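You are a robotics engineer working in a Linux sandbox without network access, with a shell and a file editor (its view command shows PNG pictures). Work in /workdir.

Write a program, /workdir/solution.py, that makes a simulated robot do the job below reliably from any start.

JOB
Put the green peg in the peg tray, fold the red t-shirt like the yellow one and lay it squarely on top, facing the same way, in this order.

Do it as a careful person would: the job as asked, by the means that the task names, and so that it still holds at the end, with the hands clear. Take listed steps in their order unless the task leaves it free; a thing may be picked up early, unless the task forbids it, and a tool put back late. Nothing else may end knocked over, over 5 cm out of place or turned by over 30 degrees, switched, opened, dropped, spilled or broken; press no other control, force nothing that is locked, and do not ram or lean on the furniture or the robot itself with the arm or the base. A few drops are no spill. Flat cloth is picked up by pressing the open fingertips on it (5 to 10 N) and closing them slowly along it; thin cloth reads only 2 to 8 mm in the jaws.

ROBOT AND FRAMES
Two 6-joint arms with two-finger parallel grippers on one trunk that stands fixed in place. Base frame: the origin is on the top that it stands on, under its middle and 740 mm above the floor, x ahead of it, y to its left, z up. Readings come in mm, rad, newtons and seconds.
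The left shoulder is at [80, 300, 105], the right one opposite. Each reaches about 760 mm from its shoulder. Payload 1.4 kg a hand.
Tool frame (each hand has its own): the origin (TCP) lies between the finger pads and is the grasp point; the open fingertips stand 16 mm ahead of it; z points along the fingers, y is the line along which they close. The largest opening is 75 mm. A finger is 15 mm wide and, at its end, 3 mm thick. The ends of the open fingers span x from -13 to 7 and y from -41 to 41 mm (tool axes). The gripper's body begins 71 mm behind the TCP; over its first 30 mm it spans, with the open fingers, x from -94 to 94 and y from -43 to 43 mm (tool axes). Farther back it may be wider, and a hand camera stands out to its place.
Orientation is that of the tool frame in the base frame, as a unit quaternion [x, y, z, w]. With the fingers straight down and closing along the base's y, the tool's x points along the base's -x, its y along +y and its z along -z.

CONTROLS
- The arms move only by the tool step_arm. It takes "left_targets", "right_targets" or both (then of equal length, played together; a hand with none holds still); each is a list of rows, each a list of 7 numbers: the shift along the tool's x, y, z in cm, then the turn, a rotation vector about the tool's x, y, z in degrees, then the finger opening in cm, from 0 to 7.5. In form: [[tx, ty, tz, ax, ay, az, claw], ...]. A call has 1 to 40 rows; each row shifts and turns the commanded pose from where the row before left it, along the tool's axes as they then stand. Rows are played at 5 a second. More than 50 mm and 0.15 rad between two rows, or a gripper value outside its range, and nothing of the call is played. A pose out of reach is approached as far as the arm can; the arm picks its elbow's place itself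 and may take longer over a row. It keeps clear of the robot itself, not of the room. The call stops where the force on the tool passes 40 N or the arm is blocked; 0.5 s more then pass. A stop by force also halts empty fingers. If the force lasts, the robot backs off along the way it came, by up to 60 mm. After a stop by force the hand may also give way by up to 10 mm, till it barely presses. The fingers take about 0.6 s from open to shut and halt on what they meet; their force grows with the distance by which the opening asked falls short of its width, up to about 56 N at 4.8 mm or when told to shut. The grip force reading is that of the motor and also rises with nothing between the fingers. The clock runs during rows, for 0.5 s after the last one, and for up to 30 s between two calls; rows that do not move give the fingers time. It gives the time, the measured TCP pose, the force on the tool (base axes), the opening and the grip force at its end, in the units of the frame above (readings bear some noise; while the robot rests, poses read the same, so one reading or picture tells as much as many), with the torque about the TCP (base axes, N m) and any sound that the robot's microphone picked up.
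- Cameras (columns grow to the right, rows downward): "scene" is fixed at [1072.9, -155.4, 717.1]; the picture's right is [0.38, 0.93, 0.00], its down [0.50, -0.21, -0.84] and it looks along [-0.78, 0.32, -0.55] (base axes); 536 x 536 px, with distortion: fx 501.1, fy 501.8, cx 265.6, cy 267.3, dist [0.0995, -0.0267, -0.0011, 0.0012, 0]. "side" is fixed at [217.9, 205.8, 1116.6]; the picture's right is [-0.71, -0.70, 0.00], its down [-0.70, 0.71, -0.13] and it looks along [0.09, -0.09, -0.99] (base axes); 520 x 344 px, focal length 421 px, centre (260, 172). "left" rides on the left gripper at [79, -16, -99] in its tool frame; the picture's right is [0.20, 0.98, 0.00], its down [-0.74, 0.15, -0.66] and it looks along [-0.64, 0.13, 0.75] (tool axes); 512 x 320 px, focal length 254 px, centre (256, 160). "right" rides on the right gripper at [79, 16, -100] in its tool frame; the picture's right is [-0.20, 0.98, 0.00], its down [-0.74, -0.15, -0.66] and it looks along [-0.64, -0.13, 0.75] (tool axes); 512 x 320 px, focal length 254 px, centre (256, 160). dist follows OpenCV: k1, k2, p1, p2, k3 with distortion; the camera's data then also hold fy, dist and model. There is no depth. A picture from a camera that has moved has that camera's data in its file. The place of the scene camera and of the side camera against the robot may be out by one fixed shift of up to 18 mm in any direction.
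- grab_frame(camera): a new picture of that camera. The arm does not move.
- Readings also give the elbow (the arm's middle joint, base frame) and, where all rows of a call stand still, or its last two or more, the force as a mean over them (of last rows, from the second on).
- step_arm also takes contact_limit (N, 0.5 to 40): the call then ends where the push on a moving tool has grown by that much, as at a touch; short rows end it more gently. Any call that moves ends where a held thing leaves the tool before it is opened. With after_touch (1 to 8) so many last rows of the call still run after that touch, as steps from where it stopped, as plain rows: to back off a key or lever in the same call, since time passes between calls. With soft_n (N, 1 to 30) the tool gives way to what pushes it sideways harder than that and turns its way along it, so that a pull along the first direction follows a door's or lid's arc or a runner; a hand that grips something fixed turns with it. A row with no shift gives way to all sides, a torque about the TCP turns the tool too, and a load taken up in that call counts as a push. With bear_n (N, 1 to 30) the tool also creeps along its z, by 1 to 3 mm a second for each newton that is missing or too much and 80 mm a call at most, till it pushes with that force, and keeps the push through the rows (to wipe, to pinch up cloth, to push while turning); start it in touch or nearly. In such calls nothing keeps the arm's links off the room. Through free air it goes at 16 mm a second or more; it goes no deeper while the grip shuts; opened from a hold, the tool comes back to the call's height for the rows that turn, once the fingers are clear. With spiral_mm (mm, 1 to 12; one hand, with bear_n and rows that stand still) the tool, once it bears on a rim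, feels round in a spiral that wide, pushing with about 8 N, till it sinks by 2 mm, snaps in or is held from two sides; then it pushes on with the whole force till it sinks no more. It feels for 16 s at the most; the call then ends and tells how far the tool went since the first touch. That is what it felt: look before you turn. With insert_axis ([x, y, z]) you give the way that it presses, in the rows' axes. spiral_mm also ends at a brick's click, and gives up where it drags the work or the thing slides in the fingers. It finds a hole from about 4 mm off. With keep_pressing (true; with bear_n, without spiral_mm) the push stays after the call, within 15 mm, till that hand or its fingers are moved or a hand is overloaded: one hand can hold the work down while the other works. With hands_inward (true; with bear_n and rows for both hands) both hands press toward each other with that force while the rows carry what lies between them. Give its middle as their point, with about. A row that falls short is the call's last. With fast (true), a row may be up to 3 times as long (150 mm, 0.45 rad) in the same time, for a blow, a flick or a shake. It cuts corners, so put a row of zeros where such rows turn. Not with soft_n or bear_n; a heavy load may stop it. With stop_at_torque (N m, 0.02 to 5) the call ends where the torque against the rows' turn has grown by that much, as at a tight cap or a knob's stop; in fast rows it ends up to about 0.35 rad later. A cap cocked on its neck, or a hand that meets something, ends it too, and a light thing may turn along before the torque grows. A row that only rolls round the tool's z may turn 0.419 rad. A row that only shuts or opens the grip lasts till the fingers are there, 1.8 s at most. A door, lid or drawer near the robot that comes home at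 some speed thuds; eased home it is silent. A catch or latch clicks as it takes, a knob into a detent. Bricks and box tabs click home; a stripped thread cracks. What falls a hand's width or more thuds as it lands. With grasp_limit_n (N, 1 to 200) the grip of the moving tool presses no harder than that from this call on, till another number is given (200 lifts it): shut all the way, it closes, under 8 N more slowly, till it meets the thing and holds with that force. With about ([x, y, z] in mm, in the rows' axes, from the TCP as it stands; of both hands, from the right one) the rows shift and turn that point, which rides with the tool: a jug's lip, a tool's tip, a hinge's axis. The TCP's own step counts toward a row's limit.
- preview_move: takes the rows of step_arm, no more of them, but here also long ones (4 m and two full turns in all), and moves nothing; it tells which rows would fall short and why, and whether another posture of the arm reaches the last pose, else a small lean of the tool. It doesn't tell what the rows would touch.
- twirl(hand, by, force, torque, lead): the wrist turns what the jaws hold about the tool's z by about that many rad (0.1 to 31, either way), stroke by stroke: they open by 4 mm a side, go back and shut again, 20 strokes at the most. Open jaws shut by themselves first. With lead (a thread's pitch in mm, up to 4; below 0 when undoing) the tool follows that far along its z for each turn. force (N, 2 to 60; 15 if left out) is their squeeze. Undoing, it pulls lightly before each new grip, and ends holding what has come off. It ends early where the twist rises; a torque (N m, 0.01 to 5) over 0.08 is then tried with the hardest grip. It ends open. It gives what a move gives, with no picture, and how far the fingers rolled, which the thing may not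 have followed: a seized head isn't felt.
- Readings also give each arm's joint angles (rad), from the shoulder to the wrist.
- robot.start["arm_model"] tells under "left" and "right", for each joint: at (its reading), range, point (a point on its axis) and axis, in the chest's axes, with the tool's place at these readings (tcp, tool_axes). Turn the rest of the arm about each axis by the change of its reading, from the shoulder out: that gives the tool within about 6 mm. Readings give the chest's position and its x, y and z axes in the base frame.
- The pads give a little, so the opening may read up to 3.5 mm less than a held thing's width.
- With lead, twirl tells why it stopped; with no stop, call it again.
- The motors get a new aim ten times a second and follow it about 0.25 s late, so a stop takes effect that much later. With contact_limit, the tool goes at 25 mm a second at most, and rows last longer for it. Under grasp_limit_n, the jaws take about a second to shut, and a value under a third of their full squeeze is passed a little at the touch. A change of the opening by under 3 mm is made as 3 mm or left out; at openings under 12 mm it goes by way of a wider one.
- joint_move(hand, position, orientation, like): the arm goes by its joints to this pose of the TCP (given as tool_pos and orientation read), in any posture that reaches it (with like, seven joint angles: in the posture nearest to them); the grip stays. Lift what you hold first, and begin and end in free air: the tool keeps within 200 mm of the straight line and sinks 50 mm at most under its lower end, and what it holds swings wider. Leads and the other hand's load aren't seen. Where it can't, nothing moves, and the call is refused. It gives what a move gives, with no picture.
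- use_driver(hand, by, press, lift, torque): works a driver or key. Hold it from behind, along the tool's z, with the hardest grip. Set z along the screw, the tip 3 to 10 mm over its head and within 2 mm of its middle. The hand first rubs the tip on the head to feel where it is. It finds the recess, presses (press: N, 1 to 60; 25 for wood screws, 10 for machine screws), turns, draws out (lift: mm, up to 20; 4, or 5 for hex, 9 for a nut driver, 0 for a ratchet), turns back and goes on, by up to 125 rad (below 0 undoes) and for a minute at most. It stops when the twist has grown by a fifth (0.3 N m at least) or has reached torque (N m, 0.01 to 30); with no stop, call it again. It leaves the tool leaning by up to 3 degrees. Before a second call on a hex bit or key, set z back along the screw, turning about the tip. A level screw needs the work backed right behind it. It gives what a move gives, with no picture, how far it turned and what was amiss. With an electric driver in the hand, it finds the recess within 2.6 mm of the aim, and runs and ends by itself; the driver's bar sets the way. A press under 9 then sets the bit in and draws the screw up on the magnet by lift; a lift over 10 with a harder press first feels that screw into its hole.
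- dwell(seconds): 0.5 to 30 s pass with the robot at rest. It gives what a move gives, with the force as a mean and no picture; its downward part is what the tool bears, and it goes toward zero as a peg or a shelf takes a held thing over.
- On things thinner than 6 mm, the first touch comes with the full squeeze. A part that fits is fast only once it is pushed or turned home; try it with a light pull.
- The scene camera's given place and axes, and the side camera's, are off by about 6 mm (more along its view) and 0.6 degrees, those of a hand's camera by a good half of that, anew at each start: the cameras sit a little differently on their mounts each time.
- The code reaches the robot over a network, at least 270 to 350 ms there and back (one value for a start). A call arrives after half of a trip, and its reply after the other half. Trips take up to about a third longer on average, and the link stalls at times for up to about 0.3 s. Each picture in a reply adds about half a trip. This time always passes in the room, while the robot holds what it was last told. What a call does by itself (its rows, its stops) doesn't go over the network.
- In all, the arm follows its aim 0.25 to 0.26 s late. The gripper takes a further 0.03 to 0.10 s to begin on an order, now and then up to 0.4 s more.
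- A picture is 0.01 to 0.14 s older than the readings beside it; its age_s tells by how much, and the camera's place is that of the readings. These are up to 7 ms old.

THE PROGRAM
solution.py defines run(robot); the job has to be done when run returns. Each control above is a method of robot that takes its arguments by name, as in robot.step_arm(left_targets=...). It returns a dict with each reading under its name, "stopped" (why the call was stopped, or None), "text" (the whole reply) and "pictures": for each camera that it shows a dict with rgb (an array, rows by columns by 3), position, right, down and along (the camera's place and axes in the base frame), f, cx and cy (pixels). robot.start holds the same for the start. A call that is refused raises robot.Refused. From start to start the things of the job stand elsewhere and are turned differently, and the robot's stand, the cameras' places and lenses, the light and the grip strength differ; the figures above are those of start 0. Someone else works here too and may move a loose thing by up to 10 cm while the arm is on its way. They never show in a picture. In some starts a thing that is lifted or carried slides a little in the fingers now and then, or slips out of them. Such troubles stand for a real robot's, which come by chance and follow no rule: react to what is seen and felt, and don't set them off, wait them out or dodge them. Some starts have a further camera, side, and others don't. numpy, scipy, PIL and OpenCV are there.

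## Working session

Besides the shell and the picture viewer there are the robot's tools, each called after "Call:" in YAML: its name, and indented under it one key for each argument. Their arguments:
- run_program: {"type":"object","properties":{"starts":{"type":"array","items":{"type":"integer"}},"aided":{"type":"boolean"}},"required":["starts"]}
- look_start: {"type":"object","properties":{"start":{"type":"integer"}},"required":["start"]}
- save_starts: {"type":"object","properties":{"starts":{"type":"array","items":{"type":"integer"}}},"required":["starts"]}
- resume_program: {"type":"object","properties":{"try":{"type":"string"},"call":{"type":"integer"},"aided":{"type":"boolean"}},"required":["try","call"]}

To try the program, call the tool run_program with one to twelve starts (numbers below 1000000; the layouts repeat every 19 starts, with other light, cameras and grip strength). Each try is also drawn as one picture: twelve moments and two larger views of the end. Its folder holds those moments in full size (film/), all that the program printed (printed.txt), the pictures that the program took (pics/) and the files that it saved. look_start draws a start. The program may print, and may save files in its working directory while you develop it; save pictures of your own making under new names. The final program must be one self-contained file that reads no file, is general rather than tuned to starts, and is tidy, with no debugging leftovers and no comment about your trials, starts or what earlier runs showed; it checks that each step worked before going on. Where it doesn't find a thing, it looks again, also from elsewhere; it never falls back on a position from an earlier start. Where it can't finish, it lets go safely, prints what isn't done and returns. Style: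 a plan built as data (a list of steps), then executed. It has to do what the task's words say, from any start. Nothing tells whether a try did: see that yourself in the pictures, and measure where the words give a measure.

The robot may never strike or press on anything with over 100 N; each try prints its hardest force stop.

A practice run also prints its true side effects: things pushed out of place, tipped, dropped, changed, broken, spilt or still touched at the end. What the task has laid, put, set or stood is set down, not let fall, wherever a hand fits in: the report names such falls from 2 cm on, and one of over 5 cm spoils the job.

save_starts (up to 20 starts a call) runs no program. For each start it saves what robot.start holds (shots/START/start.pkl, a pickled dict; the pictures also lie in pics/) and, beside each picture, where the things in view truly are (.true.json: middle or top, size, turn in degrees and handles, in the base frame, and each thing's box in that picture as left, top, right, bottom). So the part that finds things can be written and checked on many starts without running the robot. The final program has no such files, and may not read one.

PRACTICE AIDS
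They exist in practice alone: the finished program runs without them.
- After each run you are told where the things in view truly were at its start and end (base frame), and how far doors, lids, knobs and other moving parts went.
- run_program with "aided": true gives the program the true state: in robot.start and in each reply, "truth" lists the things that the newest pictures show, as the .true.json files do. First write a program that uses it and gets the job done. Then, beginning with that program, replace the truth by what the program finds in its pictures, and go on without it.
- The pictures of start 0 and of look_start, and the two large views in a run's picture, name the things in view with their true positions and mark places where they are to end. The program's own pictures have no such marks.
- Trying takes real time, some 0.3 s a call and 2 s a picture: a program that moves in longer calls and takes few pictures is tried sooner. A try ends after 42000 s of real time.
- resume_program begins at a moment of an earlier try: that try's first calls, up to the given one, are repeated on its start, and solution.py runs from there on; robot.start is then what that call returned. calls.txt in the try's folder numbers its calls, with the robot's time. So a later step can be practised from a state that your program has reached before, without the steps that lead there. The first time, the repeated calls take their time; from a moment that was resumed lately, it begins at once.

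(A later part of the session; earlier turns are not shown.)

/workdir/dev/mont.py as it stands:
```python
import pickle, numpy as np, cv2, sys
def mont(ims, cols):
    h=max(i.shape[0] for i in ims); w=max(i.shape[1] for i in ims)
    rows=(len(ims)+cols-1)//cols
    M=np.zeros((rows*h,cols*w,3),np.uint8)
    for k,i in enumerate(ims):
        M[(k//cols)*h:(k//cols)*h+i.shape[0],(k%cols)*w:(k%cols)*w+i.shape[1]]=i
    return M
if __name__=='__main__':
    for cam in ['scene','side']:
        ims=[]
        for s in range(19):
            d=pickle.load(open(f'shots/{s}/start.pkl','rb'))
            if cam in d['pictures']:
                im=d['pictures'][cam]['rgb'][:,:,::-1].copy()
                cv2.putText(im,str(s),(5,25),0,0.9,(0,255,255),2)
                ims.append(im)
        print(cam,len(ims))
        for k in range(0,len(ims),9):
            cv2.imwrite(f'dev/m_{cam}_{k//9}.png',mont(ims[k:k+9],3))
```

```bash
cd /workdir && cat src/2_arms.py; cat src/dbg.py
```

```text
# ------------------------------------------------------------------------------------ motion

FRICTION = np.radians([0.45, 0.8, 0.9, 2.2, 2.0, 1.3])
SAG = np.radians([0, 0.3, -0.2, 0.6, 0, 0])
STIFFNESS = 1000.0 * np.array([80, 80, 80, 10, 10, 10])
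FULL_STEP, FULL_TURN, MOST_ROWS, WATCHED_ROWS = 46.0, 0.14, 40, 14
CLEAR_HEIGHT, DEEPEST_AIM, HOLDING = 115.0, 60.0, 0.7

# A stretch of motion: postures to pass, the finger opening at its end, and the longest step of a row.
Leg = namedtuple("Leg", "postures opening step rows", defaults=(FULL_STEP, 1))


class Setback(Exception):
    """A step did not go as planned; the scene has to be looked at again."""


class Unseen(Setback):
    """A thing does not show in the pictures; it has to be looked for from other places."""


class Stuck(Setback):
    """Another go at the step would not help."""


def pressing(posture, force):
    """The aim at which the soft joints make the fingertips bear straight down with force, or less at a long reach."""
    aims = {}
    for hand, joints in posture.items():
        heights = chain(hand, joints + np.vstack([np.zeros(6), 1e-4 * np.eye(6)]))[0][:, 2]
        levers = (heights[1:] - heights[0]) / 1e-4
        give = levers / STIFFNESS
        aims[hand] = joints - give * min(force, DEEPEST_AIM / (give @ levers))
    return aims


def paced(aims, leg):
    """Poses along the joint aims, for each hand, spaced evenly and no farther apart than the leg allows."""
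    knots = np.arange(len(aims))
    fine = np.linspace(0, knots[-1], 16 * knots[-1] + 1)

    def between(hand, places):
        joints = np.array([aim[hand] for aim in aims])
        return chain(hand, np.stack([np.interp(places, knots, column) for column in joints.T], 1))[:2]

    effort = np.full(len(fine) - 1, 1e-6)
    for hand in aims[0]:
        tips, axes = between(hand, fine)
        turns = np.arccos(np.clip((np.einsum("nij,nij->n", axes[1:], axes[:-1]) - 1) / 2, -1, 1))
        shifts = np.linalg.norm(np.diff(tips, axis=0), axis=1)
        effort = np.maximum(effort, np.maximum(shifts / leg.step, turns / (FULL_TURN * max(1, leg.step / FULL_STEP))))
    total = np.concatenate([[0], np.cumsum(effort)])
    marks = np.linspace(0, total[-1], max(math.ceil(total[-1]), leg.rows) + 1)[1:]
    return {hand: list(zip(*between(hand, np.interp(marks, total, fine)))) for hand in aims[0]}


def rejoining(pose, step):
    """Two steps that lead from a pose to one of a path."""
    turn = Rotation.from_matrix(pose[1].T @ step[1]).as_rotvec()
    return [(pose[0] + part * (step[0] - pose[0]), pose[1] @ Rotation.from_rotvec(part * turn).as_matrix(), step[2])
            for part in (1 / 3, 2 / 3)]


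class Arms(Planner):
    """Plays the arms' moves, aiming each joint ahead by what its friction holds back and its reading is off."""

    def __init__(self, robot):
        super().__init__()
        self.robot, self.reading, self.astray = robot, robot.start, set()
        self.aim = {hand: self.read_pose(hand) for hand in HANDS}
        self.claw = {hand: min(75.0, self.opening(hand)) for hand in HANDS}
        self.lead = {hand: np.array([FRICTION - SAG, -FRICTION - SAG]) for hand in HANDS}

    def read_pose(self, hand):
        axes = TO_TABLE @ Rotation.from_quat(self.reading[hand + "_orientation"]).as_matrix()
        return TO_TABLE @ self.reading[hand + "_tool_pos"] + axes @ TIP, axes

    def pose(self, hand):
        return pose_of(hand, self.posture([hand])[hand])

    def opening(self, hand):
        return self.reading[hand + "_opening"]

    def posture(self, hands=HANDS):
        return {hand: joints_for(hand, *self.read_pose(hand)) + self.offsets[hand] for hand in hands}

    def true_up(self, hand, twist):
        """Put it down to the wrist's joints that the hand truly stands turned by twist, a rotation vector."""
        axes = chain(hand, self.posture([hand])[hand] + np.vstack([np.zeros(6), 1e-4 * np.eye(6)[3:]]))[1]
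        spins = Rotation.from_matrix(axes[1:] @ axes[0].T).as_rotvec() / 1e-4
        change = np.concatenate([np.zeros(3), np.linalg.solve(spins.T, twist)])
        self.offsets[hand] += change
        self.lead[hand] -= change

    def through(self, posture, stations, idle=None):
        """The postures that meet each station's goals in turn, from posture on, and their mean strain."""
        if idle is None:
            idle = self.posture([hand for hand in HANDS if hand not in posture])
        postures, total = [], 0.0
        for goals in stations:
            posture, cost = self.solve(goals, posture, idle)
            postures.append(posture)
            total += cost
        return postures, total / len(stations)

    def shifted(self, posture, shift):
        """The posture with the fingertips moved by shift (one for all, or one a hand) in the same attitude."""
        goals = {}
        for hand, joints in posture.items():
            tip, axes = pose_of(hand, joints)
            goals[hand] = Goal(tip + (shift[hand] if isinstance(shift, dict) else shift),
                               [(CLOSING, axes[:, 1], at(8, 8, 30)), (FINGERS, axes[:, 2], 4.0)])
        return self.through(posture, [goals])[0][0]

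    def raised(self, posture, height=CLEAR_HEIGHT):
        return self.shifted(posture, {hand: UP * max(0.0, height - pose_of(hand, joints)[0][2])
                                      for hand, joints in posture.items()})

    def travel(self, posture, opening):
        """Go to posture from above, over everything on the table."""
        way = [self.raised(self.posture(posture)), self.raised(posture), self.shifted(posture, 12 * UP)]
        self.move([Leg(way[:1], None), Leg(way[1:], opening), Leg([posture], opening, 12)], learn=True)

    def at_work(self):
        """The posture of the arms that are not parked."""
        return {hand: joints for hand, joints in self.posture().items() if np.abs(joints - PARKED[hand]).max() > 0.15}

    def park(self):
        if self.at_work():
            self.move([Leg([self.raised(self.posture()), PARKED], None)])

    def move(self, legs, learn=False, **options):
        """Play the legs.  With learn, they end in free air: note how far the joints trail their aims there.

        After a call that broke off, that tells where the aim has got to instead.
        """
        hands = list(legs[0].postures[0])
        posture = self.posture(hands)
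        aims = [{hand: joints_for(hand, *self.aim[hand]) for hand in hands}]
        lead = {hand: aims[0][hand] - posture[hand] for hand in hands}
        run_up = {hand: np.zeros(6) for hand in hands}
        claw, paths = dict(self.claw), {hand: [] for hand in hands}
        for leg in legs:
            aims = aims[-1:]
            for following in leg.postures:
                for hand in hands:
                    change = following[hand] - posture[hand]
                    run_up[hand] = change + np.where(change * run_up[hand] >= 0, run_up[hand], 0)
                    lead[hand] = np.select([change > 0.002, change < -0.002], self.lead[hand], lead[hand])
                posture = following
                aims.append({hand: np.clip(posture[hand] + lead[hand], LOW + 0.01, HIGH - 0.01) for hand in hands})
            for hand, poses in paced(aims, leg).items():
                openings = np.linspace(claw[hand], claw[hand] if leg.opening is None else leg.opening, len(poses) + 1)
                paths[hand] += [(*pose, opening) for pose, opening in zip(poses, openings[1:])]
                claw[hand] = openings[-1]
        self.play(paths, fast=any(leg.step > FULL_STEP for leg in legs), **options)
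        for hand, joints in self.posture(hands if learn else []).items():
            if hand in self.astray:
                self.aim[hand], self.astray = pose_of(hand, joints + lead[hand]), self.astray - {hand}
                continue
            for known, moved in zip(self.lead[hand], (run_up[hand] > 0.03, run_up[hand] < -0.03)):
                known[moved] += 0.6 * np.clip(aims[-1][hand] - joints - known, -FRICTION, FRICTION)[moved]

    def rows(self, hand, path):
        rows = []
        for tip, axes, opening in path:
            last_tip, last_axes = self.aim[hand]
            shift = last_axes.T @ (tip - axes @ TIP - last_tip) + TIP
            turn = Rotation.from_matrix(last_axes.T @ axes).as_rotvec(degrees=True)
            rows.append([*(shift / 10).tolist(), *turn.tolist(), float(opening) / 10])
            self.aim[hand], self.claw[hand] = (tip, axes), opening
        return rows

    def play(self, paths, most=MOST_ROWS, **options):
        """Play each hand's poses in calls of at most so many rows; a thing that only shifts in the fingers does not end them."""
        while any(paths.values()):
            count = max(map(len, paths.values()))
            done = math.ceil(count / math.ceil(count / most))
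            rows = {hand + "_targets": self.rows(hand, path[:done]) for hand, path in paths.items()}
            try:
                self.reading = self.robot.step_arm(**rows, **options)
            except self.robot.Refused as refusal:
                self.reading = dict(self.robot.dwell(seconds=0.5), stopped=str(refusal))
            stopped = self.reading["stopped"]
            if stopped or "out of reach" in self.reading["text"]:
                halted = set(HANDS if stopped else paths)
                self.aim.update({hand: self.read_pose(hand) for hand in halted})
                shifted = re.search(r"row (\d+).*left the tool", stopped or "")
                if not shifted or min(map(self.opening, paths)) < HOLDING:
                    self.astray |= halted
                    raise Setback(stopped or "a pose was out of reach")
                done = int(shifted[1]) - 1
            paths = {hand: path[done:] for hand, path in paths.items()}
            if stopped:
                paths = {hand: rejoining(self.aim[hand], path[0]) + path for hand, path in paths.items()}


# ======================= development only =======================
import builtins, time, traceback, pickle
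np.set_printoptions(precision=1, suppress=True, linewidth=200)
def log(*a):
    with open('log.txt', 'a') as f: builtins.print(*a, file=f)
PEGS=[(252,-82),(206,-194),(263,-172),(315,-24),(235,-58),(181,-95),(191,-144),(225,153),(117,15),(317,-69),(196,-209),(171,18),(165,81),(273,-64),(156,-32),(247,-120),(233,-151),(59,-107),(191,6)]
DBG = dict(tag='', t0=time.time(), truth={}, n=0)
def layout(robot):
    if 'truth' not in robot.start: return 0
    p = [t for t in robot.start['truth'] if t['name'] == 'green peg'][0]['centre']
    return int(np.argmin([math.hypot(p[0] - a, p[1] - b) for a, b in PEGS]))
def wrap(cls, name, after=None, before=None):
    inner = getattr(cls, name)
    def outer(self, *a, **k):
        if before: before(self, *a, **k)
        r = None
        try:
            r = inner(self, *a, **k); return r
        finally:
            if after: after(self, r, *a, **k)
    setattr(cls, name, outer)
def after_play(s, r, paths, **k):
    r = s.reading; DBG['n'] += 1
    extra = [l[:200] for l in r['text'].split('\n') if l and not l.startswith(('left_', 'right_', 'chest', 'clock', 'left joints', 'right joints'))]
    log(f"[{r['clock']:.1f}s real {time.time()-DBG['t0']:.0f}] {DBG['tag']} rows {len(next(iter(paths.values())))}", (r['stopped'] or '')[:150], extra or '')
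def after_move(s, r, legs, **k):
    for h, q in legs[-1].postures[-1].items():
        p, R = s.pose(h); p1, R1 = pose_of(h, q)
        log('    ', h, 'at', p, 'err', p - p1, 'jerr', np.degrees(joints_for(h, p, R) - q), 'tilt', round(math.degrees(math.acos(min(1, -R[2, 2])))), 'open', s.opening(h), 'F', np.array(s.reading[h + '_wrist_force']))
wrap(Arms, 'play', after_play); wrap(Arms, 'move', after_move)
def tt(p): return (TO_TABLE @ p).round().astype(int).tolist()
def grab(self, camera):
    shift = self.offset * (camera == self.fixed[0])
    r = self.robot.grab_frame(camera=camera); DBG['n'] += 1
    for t in r.get('truth', []):
        if 'centre' in t: DBG['truth'][t['name']] = t
    t = DBG['truth'].get('red t-shirt')
    if t and camera == self.fixed[0]:
        log('   truth', [tt(p) for p in t['own_corners']], 'neck', tt(t['neck']), 'open', t['lies_open'], 'top', t['top_z'])
    with open('snaps.txt', 'a') as f: builtins.print(repr((DBG['tag'], (camera,), DBG['truth'])), file=f)
    with open('states.pkl', 'ab') as f: pickle.dump((DBG['tag'], camera, DBG['n'], {k: v for k, v in self.arms.reading.items() if k != 'pictures'}, shift, self.whites, self.edge, self.arms.offsets), f)
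    view = View(camera, r['pictures'][camera], self.arms, self.whites[camera], shift); self.whites[camera] = view.white
    return view
Bench.grab = grab
wrap(Bench, 'miss', lambda s, r, hand, view, point, *a: log('   miss', hand, point, '->', r))
wrap(Bench, 'find_box', lambda s, r, c, *a: log('   box', c, r))
wrap(Bench, 'find_again', lambda s, r, v, c, box, *a: log('   again', c, r and (r.centre - box.centre, round(math.degrees(r.angle - box.angle)))))
wrap(Bench, 'look', lambda s, r, *a: s.grab('side') if s.fixed[0] == 'scene' else s.grab('scene') if DBG['tag'] in DBG.get('scene', ()) else None)
wrap(Arms, 'true_up', lambda s, r, hand, twist: log('   wrist', hand, np.degrees(s.offsets[hand][3:])))
wrap(Bench, 'blindness', lambda s, r, c: log('   blind', c, round(r, 3)))
wrap(Bench, 'pinch', lambda s, r, *a: log('   pinched', [s.arms.opening(h) for h in s.pinches], 'deeper', [round(length(d)) for d in s.deeper.values()]), lambda s, *a: log('   pinch', {h: (p.point, round(math.degrees(bearing(p.closing)))) for h, p in s.pinches.items()}, 'misses', s.misses))
wrap(Job, 'find_pile', lambda s, r: s.pile and log('   pile', s.pile.centre, round(math.degrees(s.pile.angle)), 'true', [(tt(DBG['truth'][n]['centre']), DBG['truth'][n]['yaw'] + 45) for n in ('folded yellow t-shirt', 'folded blue t-shirt') if n in DBG['truth']]))
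wrap(View, 'collar', lambda s, r, near, *a: log('   collar', near, '->', r))
wrap(Job, 'lie', lambda s, r: r and log('   lie', round(r.length), round(math.degrees(bearing(r.up))), r.neck))
wrap(Job, 'misses_at_pile', lambda s, r, *a: log('   there', r))
def before_release(s, *a):
    if DBG['tag'] == 'lay_on_pile':
        F = turned(s.pile.angle - math.pi / 2)
        log('   RELEASE', {h: ((s.arms.pose(h)[0] - s.misses[h] - s.pile.centre * FLAT) @ F).round().tolist() for h in HANDS}, [s.arms.opening(h) for h in HANDS])
wrap(Bench, 'release', None, before_release)
def logged(step):
    def guard(f, what):
        def inner(job):
            DBG['tag'] = step.act.__name__
            if what == 'act': log('==', DBG['tag'], 'call', DBG['n'])
            try: r = f(job)
            except Setback as e: log('   SETBACK', what, e); raise
            except Exception: log('   SETBACK', traceback.format_exc()); raise
            if what == 'done': log('   done?', DBG['tag'], r)
            return r
        return inner
    return guard(step.act, 'act'), guard(step.done, 'done')
_new = {step.act: logged(step) for step in PLAN}
PLAN = [Step(s.words, *_new[s.act], s.needs and _new[s.needs][0]) for s in PLAN]
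DBG['tag'] = 'put_peg'
def after_through(s, r, posture, stations, idle=None):
    if idle is not None: return
    for q, st in zip(r[0], stations):
        for h in q:
            e = length(pose_of(h, q[h])[0] - st[h].tip)
            if e > 2: log('   SHORT', DBG['tag'], h, st[h].tip, round(e))
    ws = [(q['left'], st['left'].wishes[3]) for q, st in zip(r[0], stations) if 'left' in st and len(st['left'].wishes) > 3]
    if ws: log('   hinge off/tilt', [(round(math.degrees(math.acos(min(1, pose_of('left', q)[1] @ w[0] @ w[1])))), round(math.degrees(math.acos(-pose_of('left', q)[1][2, 2])))) for q, w in ws])
def after_stance(s, r, pinches, *a, **k):
    for h, q in r[0].items():
        R = pose_of(h, q)[1]; tilt = math.degrees(math.acos(min(1, -R[2, 2]))); off = math.degrees(math.acos(min(1, R[:, 1] @ r[1][h].closing))); slant = math.degrees(math.asin(R[2, 1]))
        if tilt > 30 or off > 10 or abs(slant) > 2: log('   STANCE', DBG['tag'], h, pinches[h].point, 'tilt', round(tilt), 'off', round(off), 'slant', round(slant, 1))
wrap(Arms, 'through', after_through); wrap(Bench, 'stance', after_stance)
```

View /workdir/dev/o0.png

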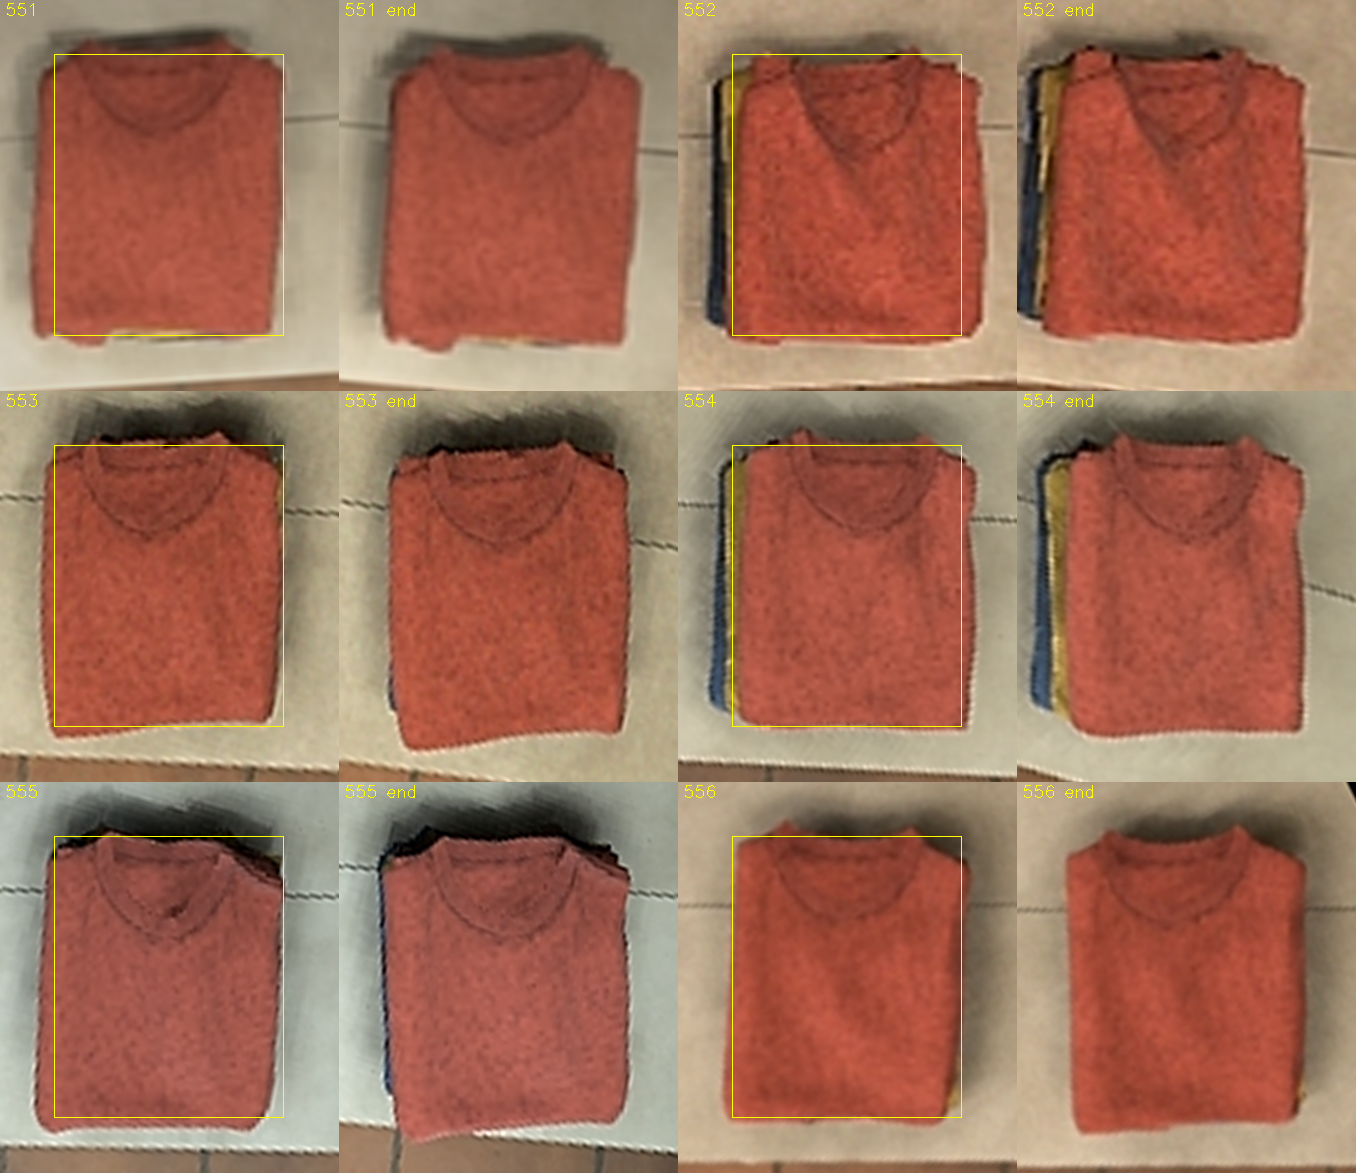

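View /workdir/dev/o1.png

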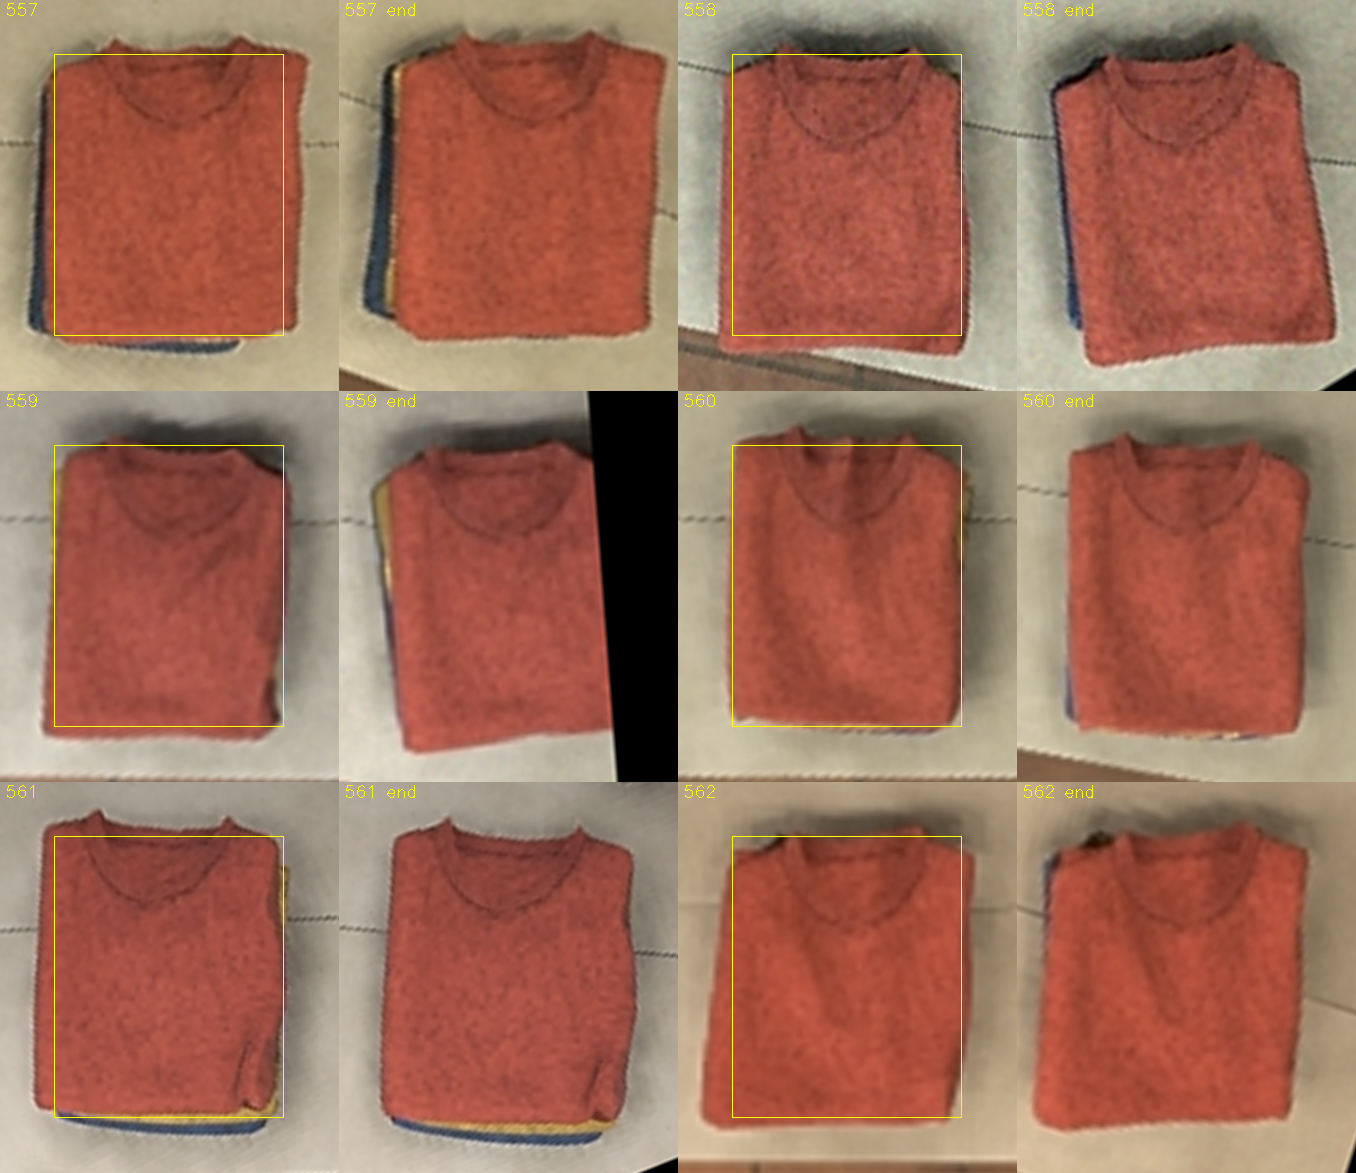

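```bash
cd /workdir && cat dev/rep.py; python3 - <<'E'
import cv2,numpy as np
d='runs/038_start561/pics/'
ims=[cv2.resize(cv2.imread(d+f),(768,480),interpolation=cv2.INTER_CUBIC) for f in ('012_left.png','015_left.png','020_left.png')]
s=cv2.imread(d+'027_side.png'); ims.append(cv2.resize(s,(768,480)))
cv2.imwrite('dev/a.png',np.vstack([np.hstack(ims[:2]),np.hstack(ims[2:])]))
E
head -30 runs/038_start561/calls.txt | cut -c1-220
```

```text
"""rebuild the Views of a run: states(run,start) -> [(tag,cam,n,reading,picture,shift,whites,edge,truth)]"""
import sys,pickle,glob,numpy as np,cv2,math
sys.path.insert(0,'/workdir/dev')
from vt import S,R,paint
from show import snaps,load
from mont import mont
def states(run,s):
    d=f'/workdir/runs/{run}_start{s}'; out=[]; f=open(d+'/states.pkl','rb')
    for tag,got,truth in snaps(d):
        try: rec=pickle.load(f); t,cam,n,reading,shift,whites,edge=rec[:7]
        except EOFError: break
        out.append(dict(tag=t,cam=cam,n=n,reading=reading,pic=load(got[cam]),shift=shift,whites=whites,edge=edge,truth=truth,file=got[cam],offsets=rec[7] if len(rec)>7 else None))
    return out
def view(x,own=False):
    a=S.Arms(R(x['reading']))
    if x.get('offsets'): a.offsets=x['offsets']
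    return S.View(x['cam'],x['pic'],a,x['whites'][x['cam']],x['shift'])
1 5.7 s step_arm
2 6.0 s grab_frame
3 6.5 s grab_frame
4 13.2 s step_arm
5 13.5 s grab_frame
6 14.0 s grab_frame
7 14.5 s grab_frame
8 21.9 s step_arm
9 22.2 s grab_frame
10 24.2 s step_arm
11 25.6 s step_arm
12 25.9 s grab_frame
13 30.0 s step_arm
14 36.5 s step_arm
15 36.8 s grab_frame
16 38.5 s step_arm
17 39.9 s step_arm
18 41.1 s step_arm
19 43.7 s step_arm
20 47.0 s step_arm
21 47.3 s grab_frame
22 54.8 s step_arm
23 55.2 s grab_frame
24 55.6 s grab_frame
25 57.1 s step_arm
26 59.9 s step_arm
27 62.8 s step_arm
28 65.6 s step_arm
29 68.3 s step_arm
30 70.5 s step_arm
```

View /workdir/dev/a.png

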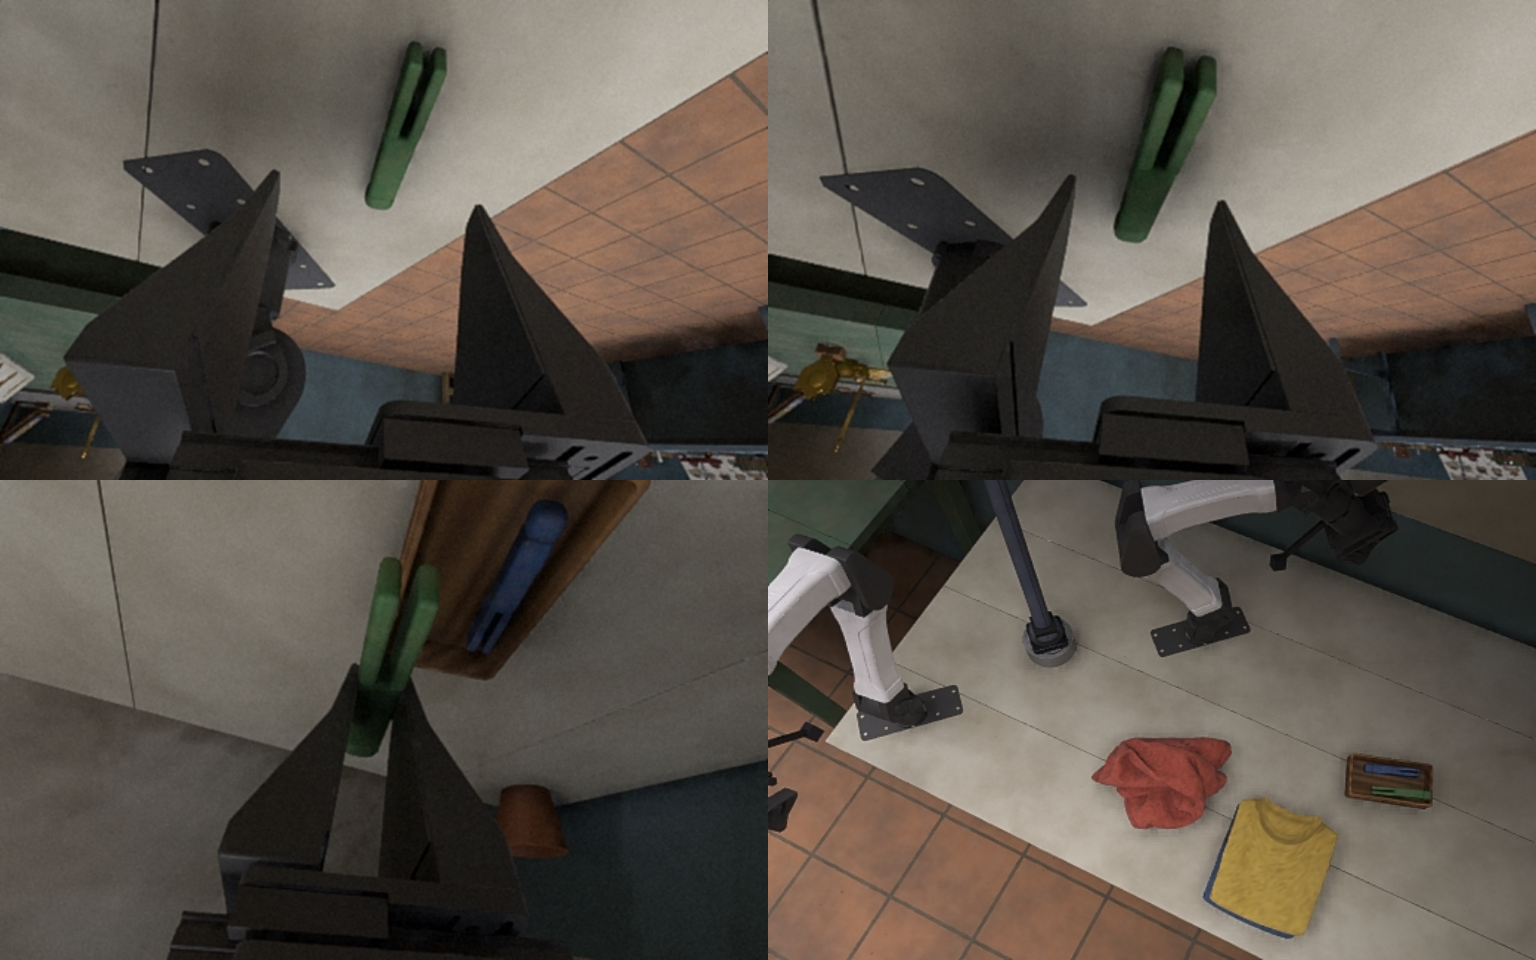

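```bash
cd /workdir && ls runs/038_start562/pics | grep png | tr '\n' ' '; cat src/mk.sh; cat dev/vt.py; cat shots/0/*side*.true.json 2>/dev/null | head -60 || ls shots/0
```

```text
000_left.png 000_right.png 000_scene.png 000_side.png 003_left.png 004_right.png 007_side.png 008_scene.png 009_side.png 012_left.png 015_left.png 021_left.png 024_left.png 026_left.png 029_side.png 030_scene.png 033_left.png 035_left.png 040_left.png 046_side.png 049_right.png 050_left.png 061_side.png 063_right.png 065_left.png 077_side.png 079_left.png 080_right.png 089_side.png 100_side.png 104_left.png 105_right.png 109_right.png 110_left.png 123_side.png 141_side.png #!/bin/sh
cd /workdir; cat src/[0-9]_*.py "$@" > solution.py
"""check detection on saved starts"""
import sys,pickle,glob,json,importlib.util,numpy as np,cv2,math,time
sys.path.insert(0,'/workdir/dev')
from col import truth,STARTS
from mont import mont
def loadsol():
    spec=importlib.util.spec_from_file_location('sol','/workdir/solution.py'); S=importlib.util.module_from_spec(spec); spec.loader.exec_module(S); return S
S=loadsol()
class R:
    def __init__(s,d): s.start=d
COL={'red':(0,0,255),'brown':(0,80,140),'yellow':(0,255,255),'green':(0,255,0),'blue':(255,0,0)}
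def paint(v,z=10):
    px=v.pixels(S.GRID+z*S.UP); im=cv2.remap(v.picture['rgb'][:,:,::-1].copy(),px,None,cv2.INTER_LINEAR)
    known=v.sample(z)[1]; im[known==0]//=3
    for c in COL:
        m=np.uint8(v.map([c],z)>0); cs=cv2.findContours(m,cv2.RETR_LIST,cv2.CHAIN_APPROX_NONE)[0]; cv2.drawContours(im,[k for k in cs if len(k)>6],-1,COL[c],1)
    return im
if __name__=='__main__':
    cam=sys.argv[1]; ims=[]
    for s in map(int,sys.argv[2:]):
        d=pickle.load(open(f'/workdir/shots/{s}/start.pkl','rb')); a=S.Arms(R(d)); v=S.View(cam,d['pictures'][cam],a)
        im=paint(v); e=v.front_edge(); r=int(S.cell_of(S.at(0,e))[1]); im[r,::4]=255; im=im[::-1].copy()
        cv2.putText(im,f'{s} {e:.0f}',(5,20),0,0.7,(0,255,255),2); ims.append(im[30:,50:650])
    cv2.imwrite('/workdir/dev/o.png',mont(ims,3))
```

```bash
cd /workdir && python3 - <<'E'
import cv2,numpy as np
d='runs/038_start562/pics/'
ims=[cv2.resize(cv2.imread(d+f),(512,320),interpolation=cv2.INTER_CUBIC) for f in ('009_side.png','012_left.png','015_left.png','021_left.png','029_side.png','033_left.png','035_left.png','040_left.png','046_side.png')]
cv2.imwrite('dev/a.png',np.vstack([np.hstack(ims[k:k+3]) for k in (0,3,6)]))
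E
head -40 runs/038_start562/calls.txt | tr '\n' ';'; cat shots/0/pics/000_side.true.json 2>/dev/null | head -c 2500
```

```text
1 5.7 s step_arm;2 6.0 s grab_frame;3 6.6 s grab_frame;4 13.2 s step_arm;5 13.5 s grab_frame;6 14.0 s grab_frame;7 14.5 s grab_frame;8 22.1 s step_arm;9 22.4 s grab_frame;10 24.5 s step_arm;11 25.7 s step_arm;12 26.0 s grab_frame;13 28.3 s step_arm;14 34.7 s step_arm;15 38.3 s step_arm;16 38.6 s grab_frame;17 41.9 s step_arm;18 42.2 s grab_frame;19 45.0 s step_arm;20 45.3 s grab_frame;21 50.1 s step_arm;22 50.4 s grab_frame;23 50.9 s grab_frame;24 59.4 s step_arm;25 59.7 s grab_frame;26 61.5 s step_arm;27 61.9 s grab_frame;28 65.7 s step_arm;29 72.2 s step_arm;30 72.5 s grab_frame;31 74.4 s step_arm;32 75.9 s step_arm;33 78.7 s step_arm;34 81.7 s step_arm;35 82.0 s grab_frame;36 89.7 s step_arm;37 90.0 s grab_frame;38 90.5 s grab_frame;39 91.9 s step_arm;40 93.2 s step_arm;{"time_s": 0.0, "things": [{"name": "green peg", "centre": [252.0, -82.0, 8.0], "size": [102.0, 18.0, 16.0], "yaw": 65.0, "tilt": 0, "foot_top_z": [0.0, 16.0], "box": [305, 134, 342, 153]}, {"name": "peg tray", "top": [421.0, 533.0, 5.0], "size": [140.0, 75.0], "yaw": 42.0}, {"name": "red t-shirt", "centre": [318.0, 105.0, 26.0], "corners": [[410.0, 146.0, 31.0], [272.0, 231.0, 7.0], [238.0, 23.0, 8.0], [401.0, 22.0, 5.0]], "top_z": 73.0, "own_corners": [[306.0, 119.0, 1.0], [310.0, 52.0, 1.0], [313.0, 10.0, 5.0], [293.0, 200.0, 1.0]], "lies_open": 0.24, "neck": [266.0, 2.0, 1.0], "box": [220, 133, 302, 223]}, {"name": "folded yellow t-shirt", "centre": [606.0, 292.0, 31.0], "size": [189.0, 229.0, 21.0], "yaw": 46.0, "tilt": 0, "foot_top_z": [21.0, 42.0], "box": [93, 108, 161, 193]}, {"name": "folded blue t-shirt", "centre": [605.0, 289.0, 10.0], "size": [189.0, 229.0, 21.0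], "yaw": 43.0, "tilt": 0, "foot_top_z": [-2.0, 22.0], "box": [107, 108, 165, 157]}, {"name": "peg tray", "centre": [421.0, 533.0, 15.0], "size": [150.0, 85.0, 30.0], "yaw": 42.0, "tilt": 0, "foot_top_z": [0.0, 30.0], "box": [78, 249, 143, 286]}, {"name": "blue peg", "centre": [410.0, 552.0, 13.0], "size": [102.0, 18.0, 16.0], "yaw": 45.0, "tilt": 0, "foot_top_z": [5.0, 21.0], "box": [88, 272, 129, 280]}]}
```

View /workdir/dev/a.png

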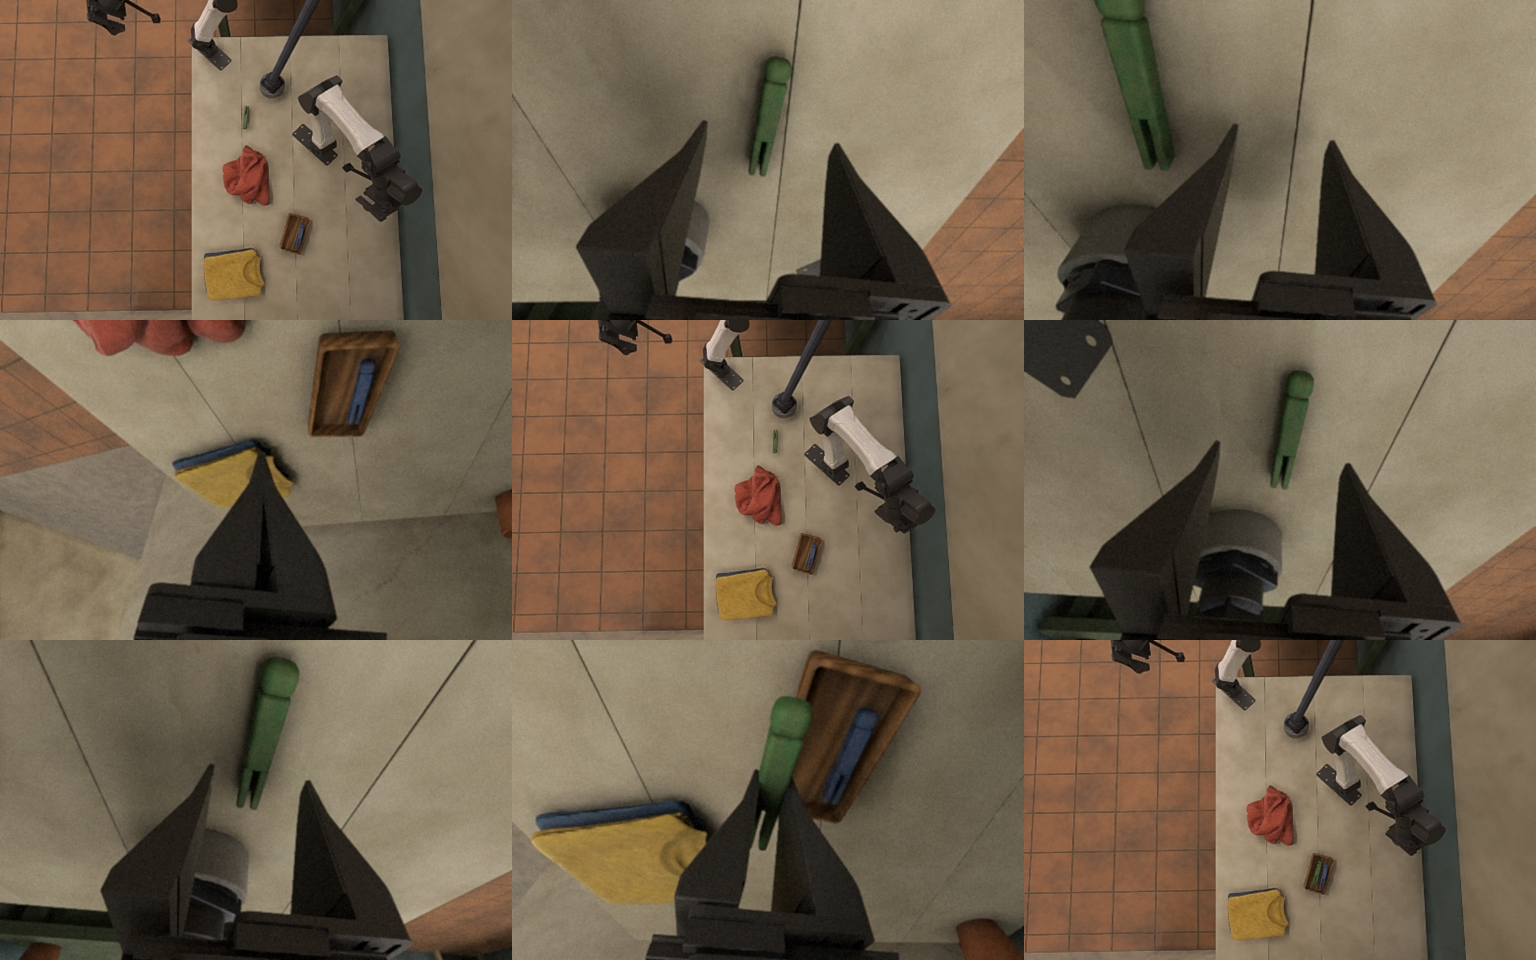

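```bash
cd /workdir; python3 dev/t26.py | cut -c1-150 | tail -45; cat dev/ed.py; cat src/run.py
```

```text
022 137 peg in tray [-2.  10.1 -2. ] 4 cam [110.4  81.1 202.2] [-8.  -4.4 66.8] [-6.3 -8.6 69.5] [-12.1  -6.1  60.5]
022 138 peg in tray [ 5.8 17.9 -2. ] -2 cam [ 96.8  80.4 202.8] [ 6.   5.9 78.2] [ 7.7  4.9 82.1] [ 4.9  4.2 75.1]
022 139 peg in tray [-5.9 19.4 -2. ] 1 cam [127.6  75.2 195.8] [ 3.6  3.2 64.4] [ 6.3  2.4 65.4] [ 0.1  1.2 58.2]
022 140 peg in tray [ 2.4 10.2 -2. ] 0 cam [114.8  76.4 207.6] [ 7.4 -6.8 79. ] [ 9.3 -6.3 83.4] [ 3.  -5.9 76.2]
022 141 peg in tray [-3.8 15.8 -2. ] 0 cam [114.1  66.6 204.7] [-1.8  2.9 61.6] [-1.2  1.  60.1] [-5.6  1.8 49.1]
022 142 peg in tray [-8.8  6.7 -2. ] -9 cam [130.1  66.9 184. ] [-7.  -5.7 60.4] [-2.2 -8.7 64. ] [-14.3  -9.5  53.8]
022 144 peg in tray [-0.4 18.4 -2. ] 3 cam [108.6  81.7 204.2] [-1.5 -0.8 86.1] [ 1.  -2.1 79.3] [-4.7 -3.9 84.3]
022 146 peg in tray [-0.5 14.  -2. ] 4 cam [111.7  74.  203.6] [-5.3  6.5 59.3] [-2.2  4.  65.5] [-9.   1.9 55.1]
022 157 peg in tray [ 2.2 11.9 -2. ] -3 cam [104.5  82.3 206.7] [ 6.7  3.1 73.7] [ 7.3  0.4 75.8] [ 4.6 -0.3 68.9]
024 100 peg in tray [-2.9 11.6 -2. ] -2 cam [ 86.   77.6 204.6] [-0.5  2.8 69.2] [ 3.9  2.5 70.4] [-4.3  0.4 64.7]
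024 119 peg in tray [ 4.9 13.6 -2. ] -1 cam [100.2  70.5 206.3] [ 8.   9.3 66.8] [11.5  7.3 71.5] [ 4.3  6.9 57.9]
024 125 peg in tray [-2.7 16.2 -2. ] 1 cam [109.6  79.2 205. ] [-4.5  2.4 66.3] [-3.4 -1.4 78.7] [-7.2 -2.6 63.1]
024 127 peg in tray [ 0.4 15.1 -2. ] -2 cam [111.5  77.7 207.3] [-6.8  7.8 59.9] [-3.7  5.3 65.4] [-10.6   3.1  56.7]
024 136 peg in tray [ 1.7 16.9 -2. ] -3 cam [106.4  78.4 208.3] [ 2.8  1.9 63.5] [ 5.6  1.5 61. ] [ 2.4 -0.9 57.3]
024 138 peg in tray [ 5.3 11.6 -2. ] -1 cam [ 96.7  79.5 205. ] [ 6.   5.9 76.8] [ 7.7  4.9 81.5] [ 4.9  4.2 73.6]
024 174 peg in tray [ 0.7 19.1 -2. ] 1 cam [115.2  75.4 204.3] [ 5.   7.8 63.3] [ 7.5  4.6 60.8] [ 3.5  6.6 55.7]
024 176 peg in tray [ 5.1  8.5 -2. ] -2 cam [104.7  83.8 206.8] [11.8  0.1 76.1] [12.5 -2.7 76.9] [10.8 -1.7 71.3]
024 195 peg in tray [ 8.  17.5 -2. ] -3 cam [ 99.7  77.8 203.5] [ 7.7  4.9 69.7] [10.4  5.5 73.7] [ 7.7  4.9 65.1]
024 214 peg in tray [ 5.3 15.8 -2. ] 0 cam [107.2  80.3 207. ] [ 9.7  8.3 66.3] [10.4  5.5 70.3] [ 7.7  4.9 61.8]
024 233 peg in tray [ 2.4 10.9 -2. ] -1 cam [ 99.2  76.3 203.5] [ 7.3  0.4 72.3] [ 8.4  2.1 72.8] [ 7.3  0.4 64.6]
026 247 peg in tray [-13.7  17.7  -2. ] -1 cam [118.9  78.9 195.3] [-1.5  1.1 73.3] [ 0.6 -0.8 79.6] [-5.4 -1.1 65.6]
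026 248 peg in tray [ 1.  21.2 -2. ] -1 cam [107.   71.6 202.1] [-2.2  3.8 64.9] [-0.2  1.8 65.4] [-4.2  1.7 57.4]
026 250 peg in tray [ 3.4 21.7 -2. ] 1 cam [114.6  73.3 201.7] [-1.3  9.5 63.3] [-0.1  7.9 63.3] [-5.7  8.8 54.7]
026 251 peg in tray [ 0.2 18.4 -2. ] 1 cam [111.8  70.6 201.2] [ 4.5 -7.6 79.2] [ 6.3 -9.8 87.8] [ 2.3 -9.5 73. ]
026 252 peg in tray [-4.8 11.2 -2. ] 2 cam [ 95.6  89.3 203.4] [-11.5  11.7  65.5] [-9.1  8.  71.3] [-13.6   8.3  61.5]
026 253 peg in tray [-6.3 10.3 -2. ] 0 cam [131.2  82.1 196.4] [ 2.9  7.7 61.4] [ 3.9  5.9 66.9] [-4.1  3.9 55.8]
026 254 peg in tray [-1.3 15.8 -2. ] -3 cam [116.5  76.  207.2] [ 6.5 19.8 60.4] [ 7.5 16.  63.2] [ 3.1 16.9 52.9]
026 255 peg in tray [-7.9 14.7 -2. ] 0 cam [109.5  70.4 200.4] [ 4.3 -3.7 73.4] [ 6.8 -5.  78. ] [ 2.9 -6.1 64.3]
026 256 peg in tray [-1.5 12.7 -2. ] 0 cam [134.9  64.9 194.5] [ 19.1 -12.   66.8] [ 21.5 -13.5  69.5] [ 13.2 -13.4  59.6]
026 258 peg in tray [ 2.  8. -2.] 0 cam [110.6  76.5 207. ] [ 3.  -1.5 69.5] [ 4.1 -5.4 71. ] [ 1.6 -4.  64.1]
026 263 peg in tray [-0.5 18.4 -2. ] 3 cam [103.6  70.7 203.8] [ 5.5 -1.8 72.8] [ 7.5 -1.9 77.1] [ 3.4 -3.7 66.7]
026 271 peg in tray [ 3.1 19.5 -2. ] 2 cam [104.4  75.6 205.1] [-6.7 14.6 63. ] [-5.  13.6 67.2] [-9.4 13.9 54.3]
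033 421 peg in tray [-1.9 15.4 -2. ] -4 cam [108.7  80.  198.7] [-1.5  8.7 63.2] [ 0.9  5.5 62.7] [-3.1  7.5 55.5]
033 422 peg in tray [-6.3  9.1 -2. ] 3 cam [101.9  68.4 204.1] [ 7.8 -7.8 63.5] [  7.5 -11.8  69.8] [  5.5 -11.6  59.5]
033 423 peg in tray [-0.7 19.4 -2. ] 5 cam [101.4  79.3 205.9] [-4.1 11.1 63.5] [-2.4 10.1 70.7] [-6.1  7.7 60. ]
033 424 peg in tray [-6.7 15.6 -2. ] 0 cam [124.1  85.2 193.6] [ 2.   9.4 62.5] [ 3.9  5.9 69.2] [-3.3  6.6 58.2]
033 426 peg in tray [-3.2 18.9 -2. ] 1 cam [110.   72.1 201.4] [ 2.1 -0.9 64.5] [ 4.6 -2.2 67.3] [ 0.8 -3.3 56.3]
033 429 peg in tray [-0.6 11.6 -2. ] -2 cam [112.4  65.  203.5] [ 6.8 -0.4 64.7] [ 9.9 -3.6 59. ] [ 5.5 -2.9 56.8]
033 431 peg in tray [-2.8  7.7 -2. ] 0 cam [104.2  68.5 204.6] [ 1.8 -6.9 68.2] [ 4.7 -6.7 77.6] [ 0.3 -5.7 63.3]
033 433 peg in tray [-5.6 17.6 -2. ] 1 cam [ 95.5  82.3 196.5] [ 2.7 -5.6 87.3] [ 2.7 -5.6 83.9] [ 1.6 -8.2 79.8]
033 434 peg in tray [-10.6  28.2  -1. ] 1 cam [105.6  86.4 202.4] [-2.4  1.2 85.3] [-0.4  1.1 87.1] [-4.5 -0.7 76.7]
033 435 peg in tray [-2.5 16.9 -2. ] -1 cam [112.3  74.1 205.4] [ 7.2 -5.4 64.5] [ 8.3 -7.1 70.2] [ 5.5 -6.5 58.6]
033 436 peg in tray [-18.7  26.6  10. ] -1 cam [102.4  67.9 201.4] [-0.7  4.8 65.2] [ 0.5  3.2 64.1] [-4.   2.5 55.2]
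[-1.4 15.4 -1.7  1.9  2.5 68.2  3.9  0.7 71.  -0.7  0.2 62. ]
[5.3 4.6 1.8 5.9 6.5 7.1 5.7 6.3 7.4 6.4 6.3 7.8]
def sub(f,a,b,n=1):
    f='/workdir/src/'+f if '/' not in f else f
    s=open(f).read(); assert a in s,(f,a); open(f,'w').write(s.replace(a,b) if n==0 else s.replace(a,b,n))
def block(f,start,end,new):
    """replace from start up to (not including) end"""
    f='/workdir/src/'+f if '/' not in f else f
    s=open(f).read(); i=s.index(start); j=s.index(end,i+1) if end else len(s); open(f,'w').write(s[:i]+new+s[j:])


def run(robot):
    execute(Job(robot))
```

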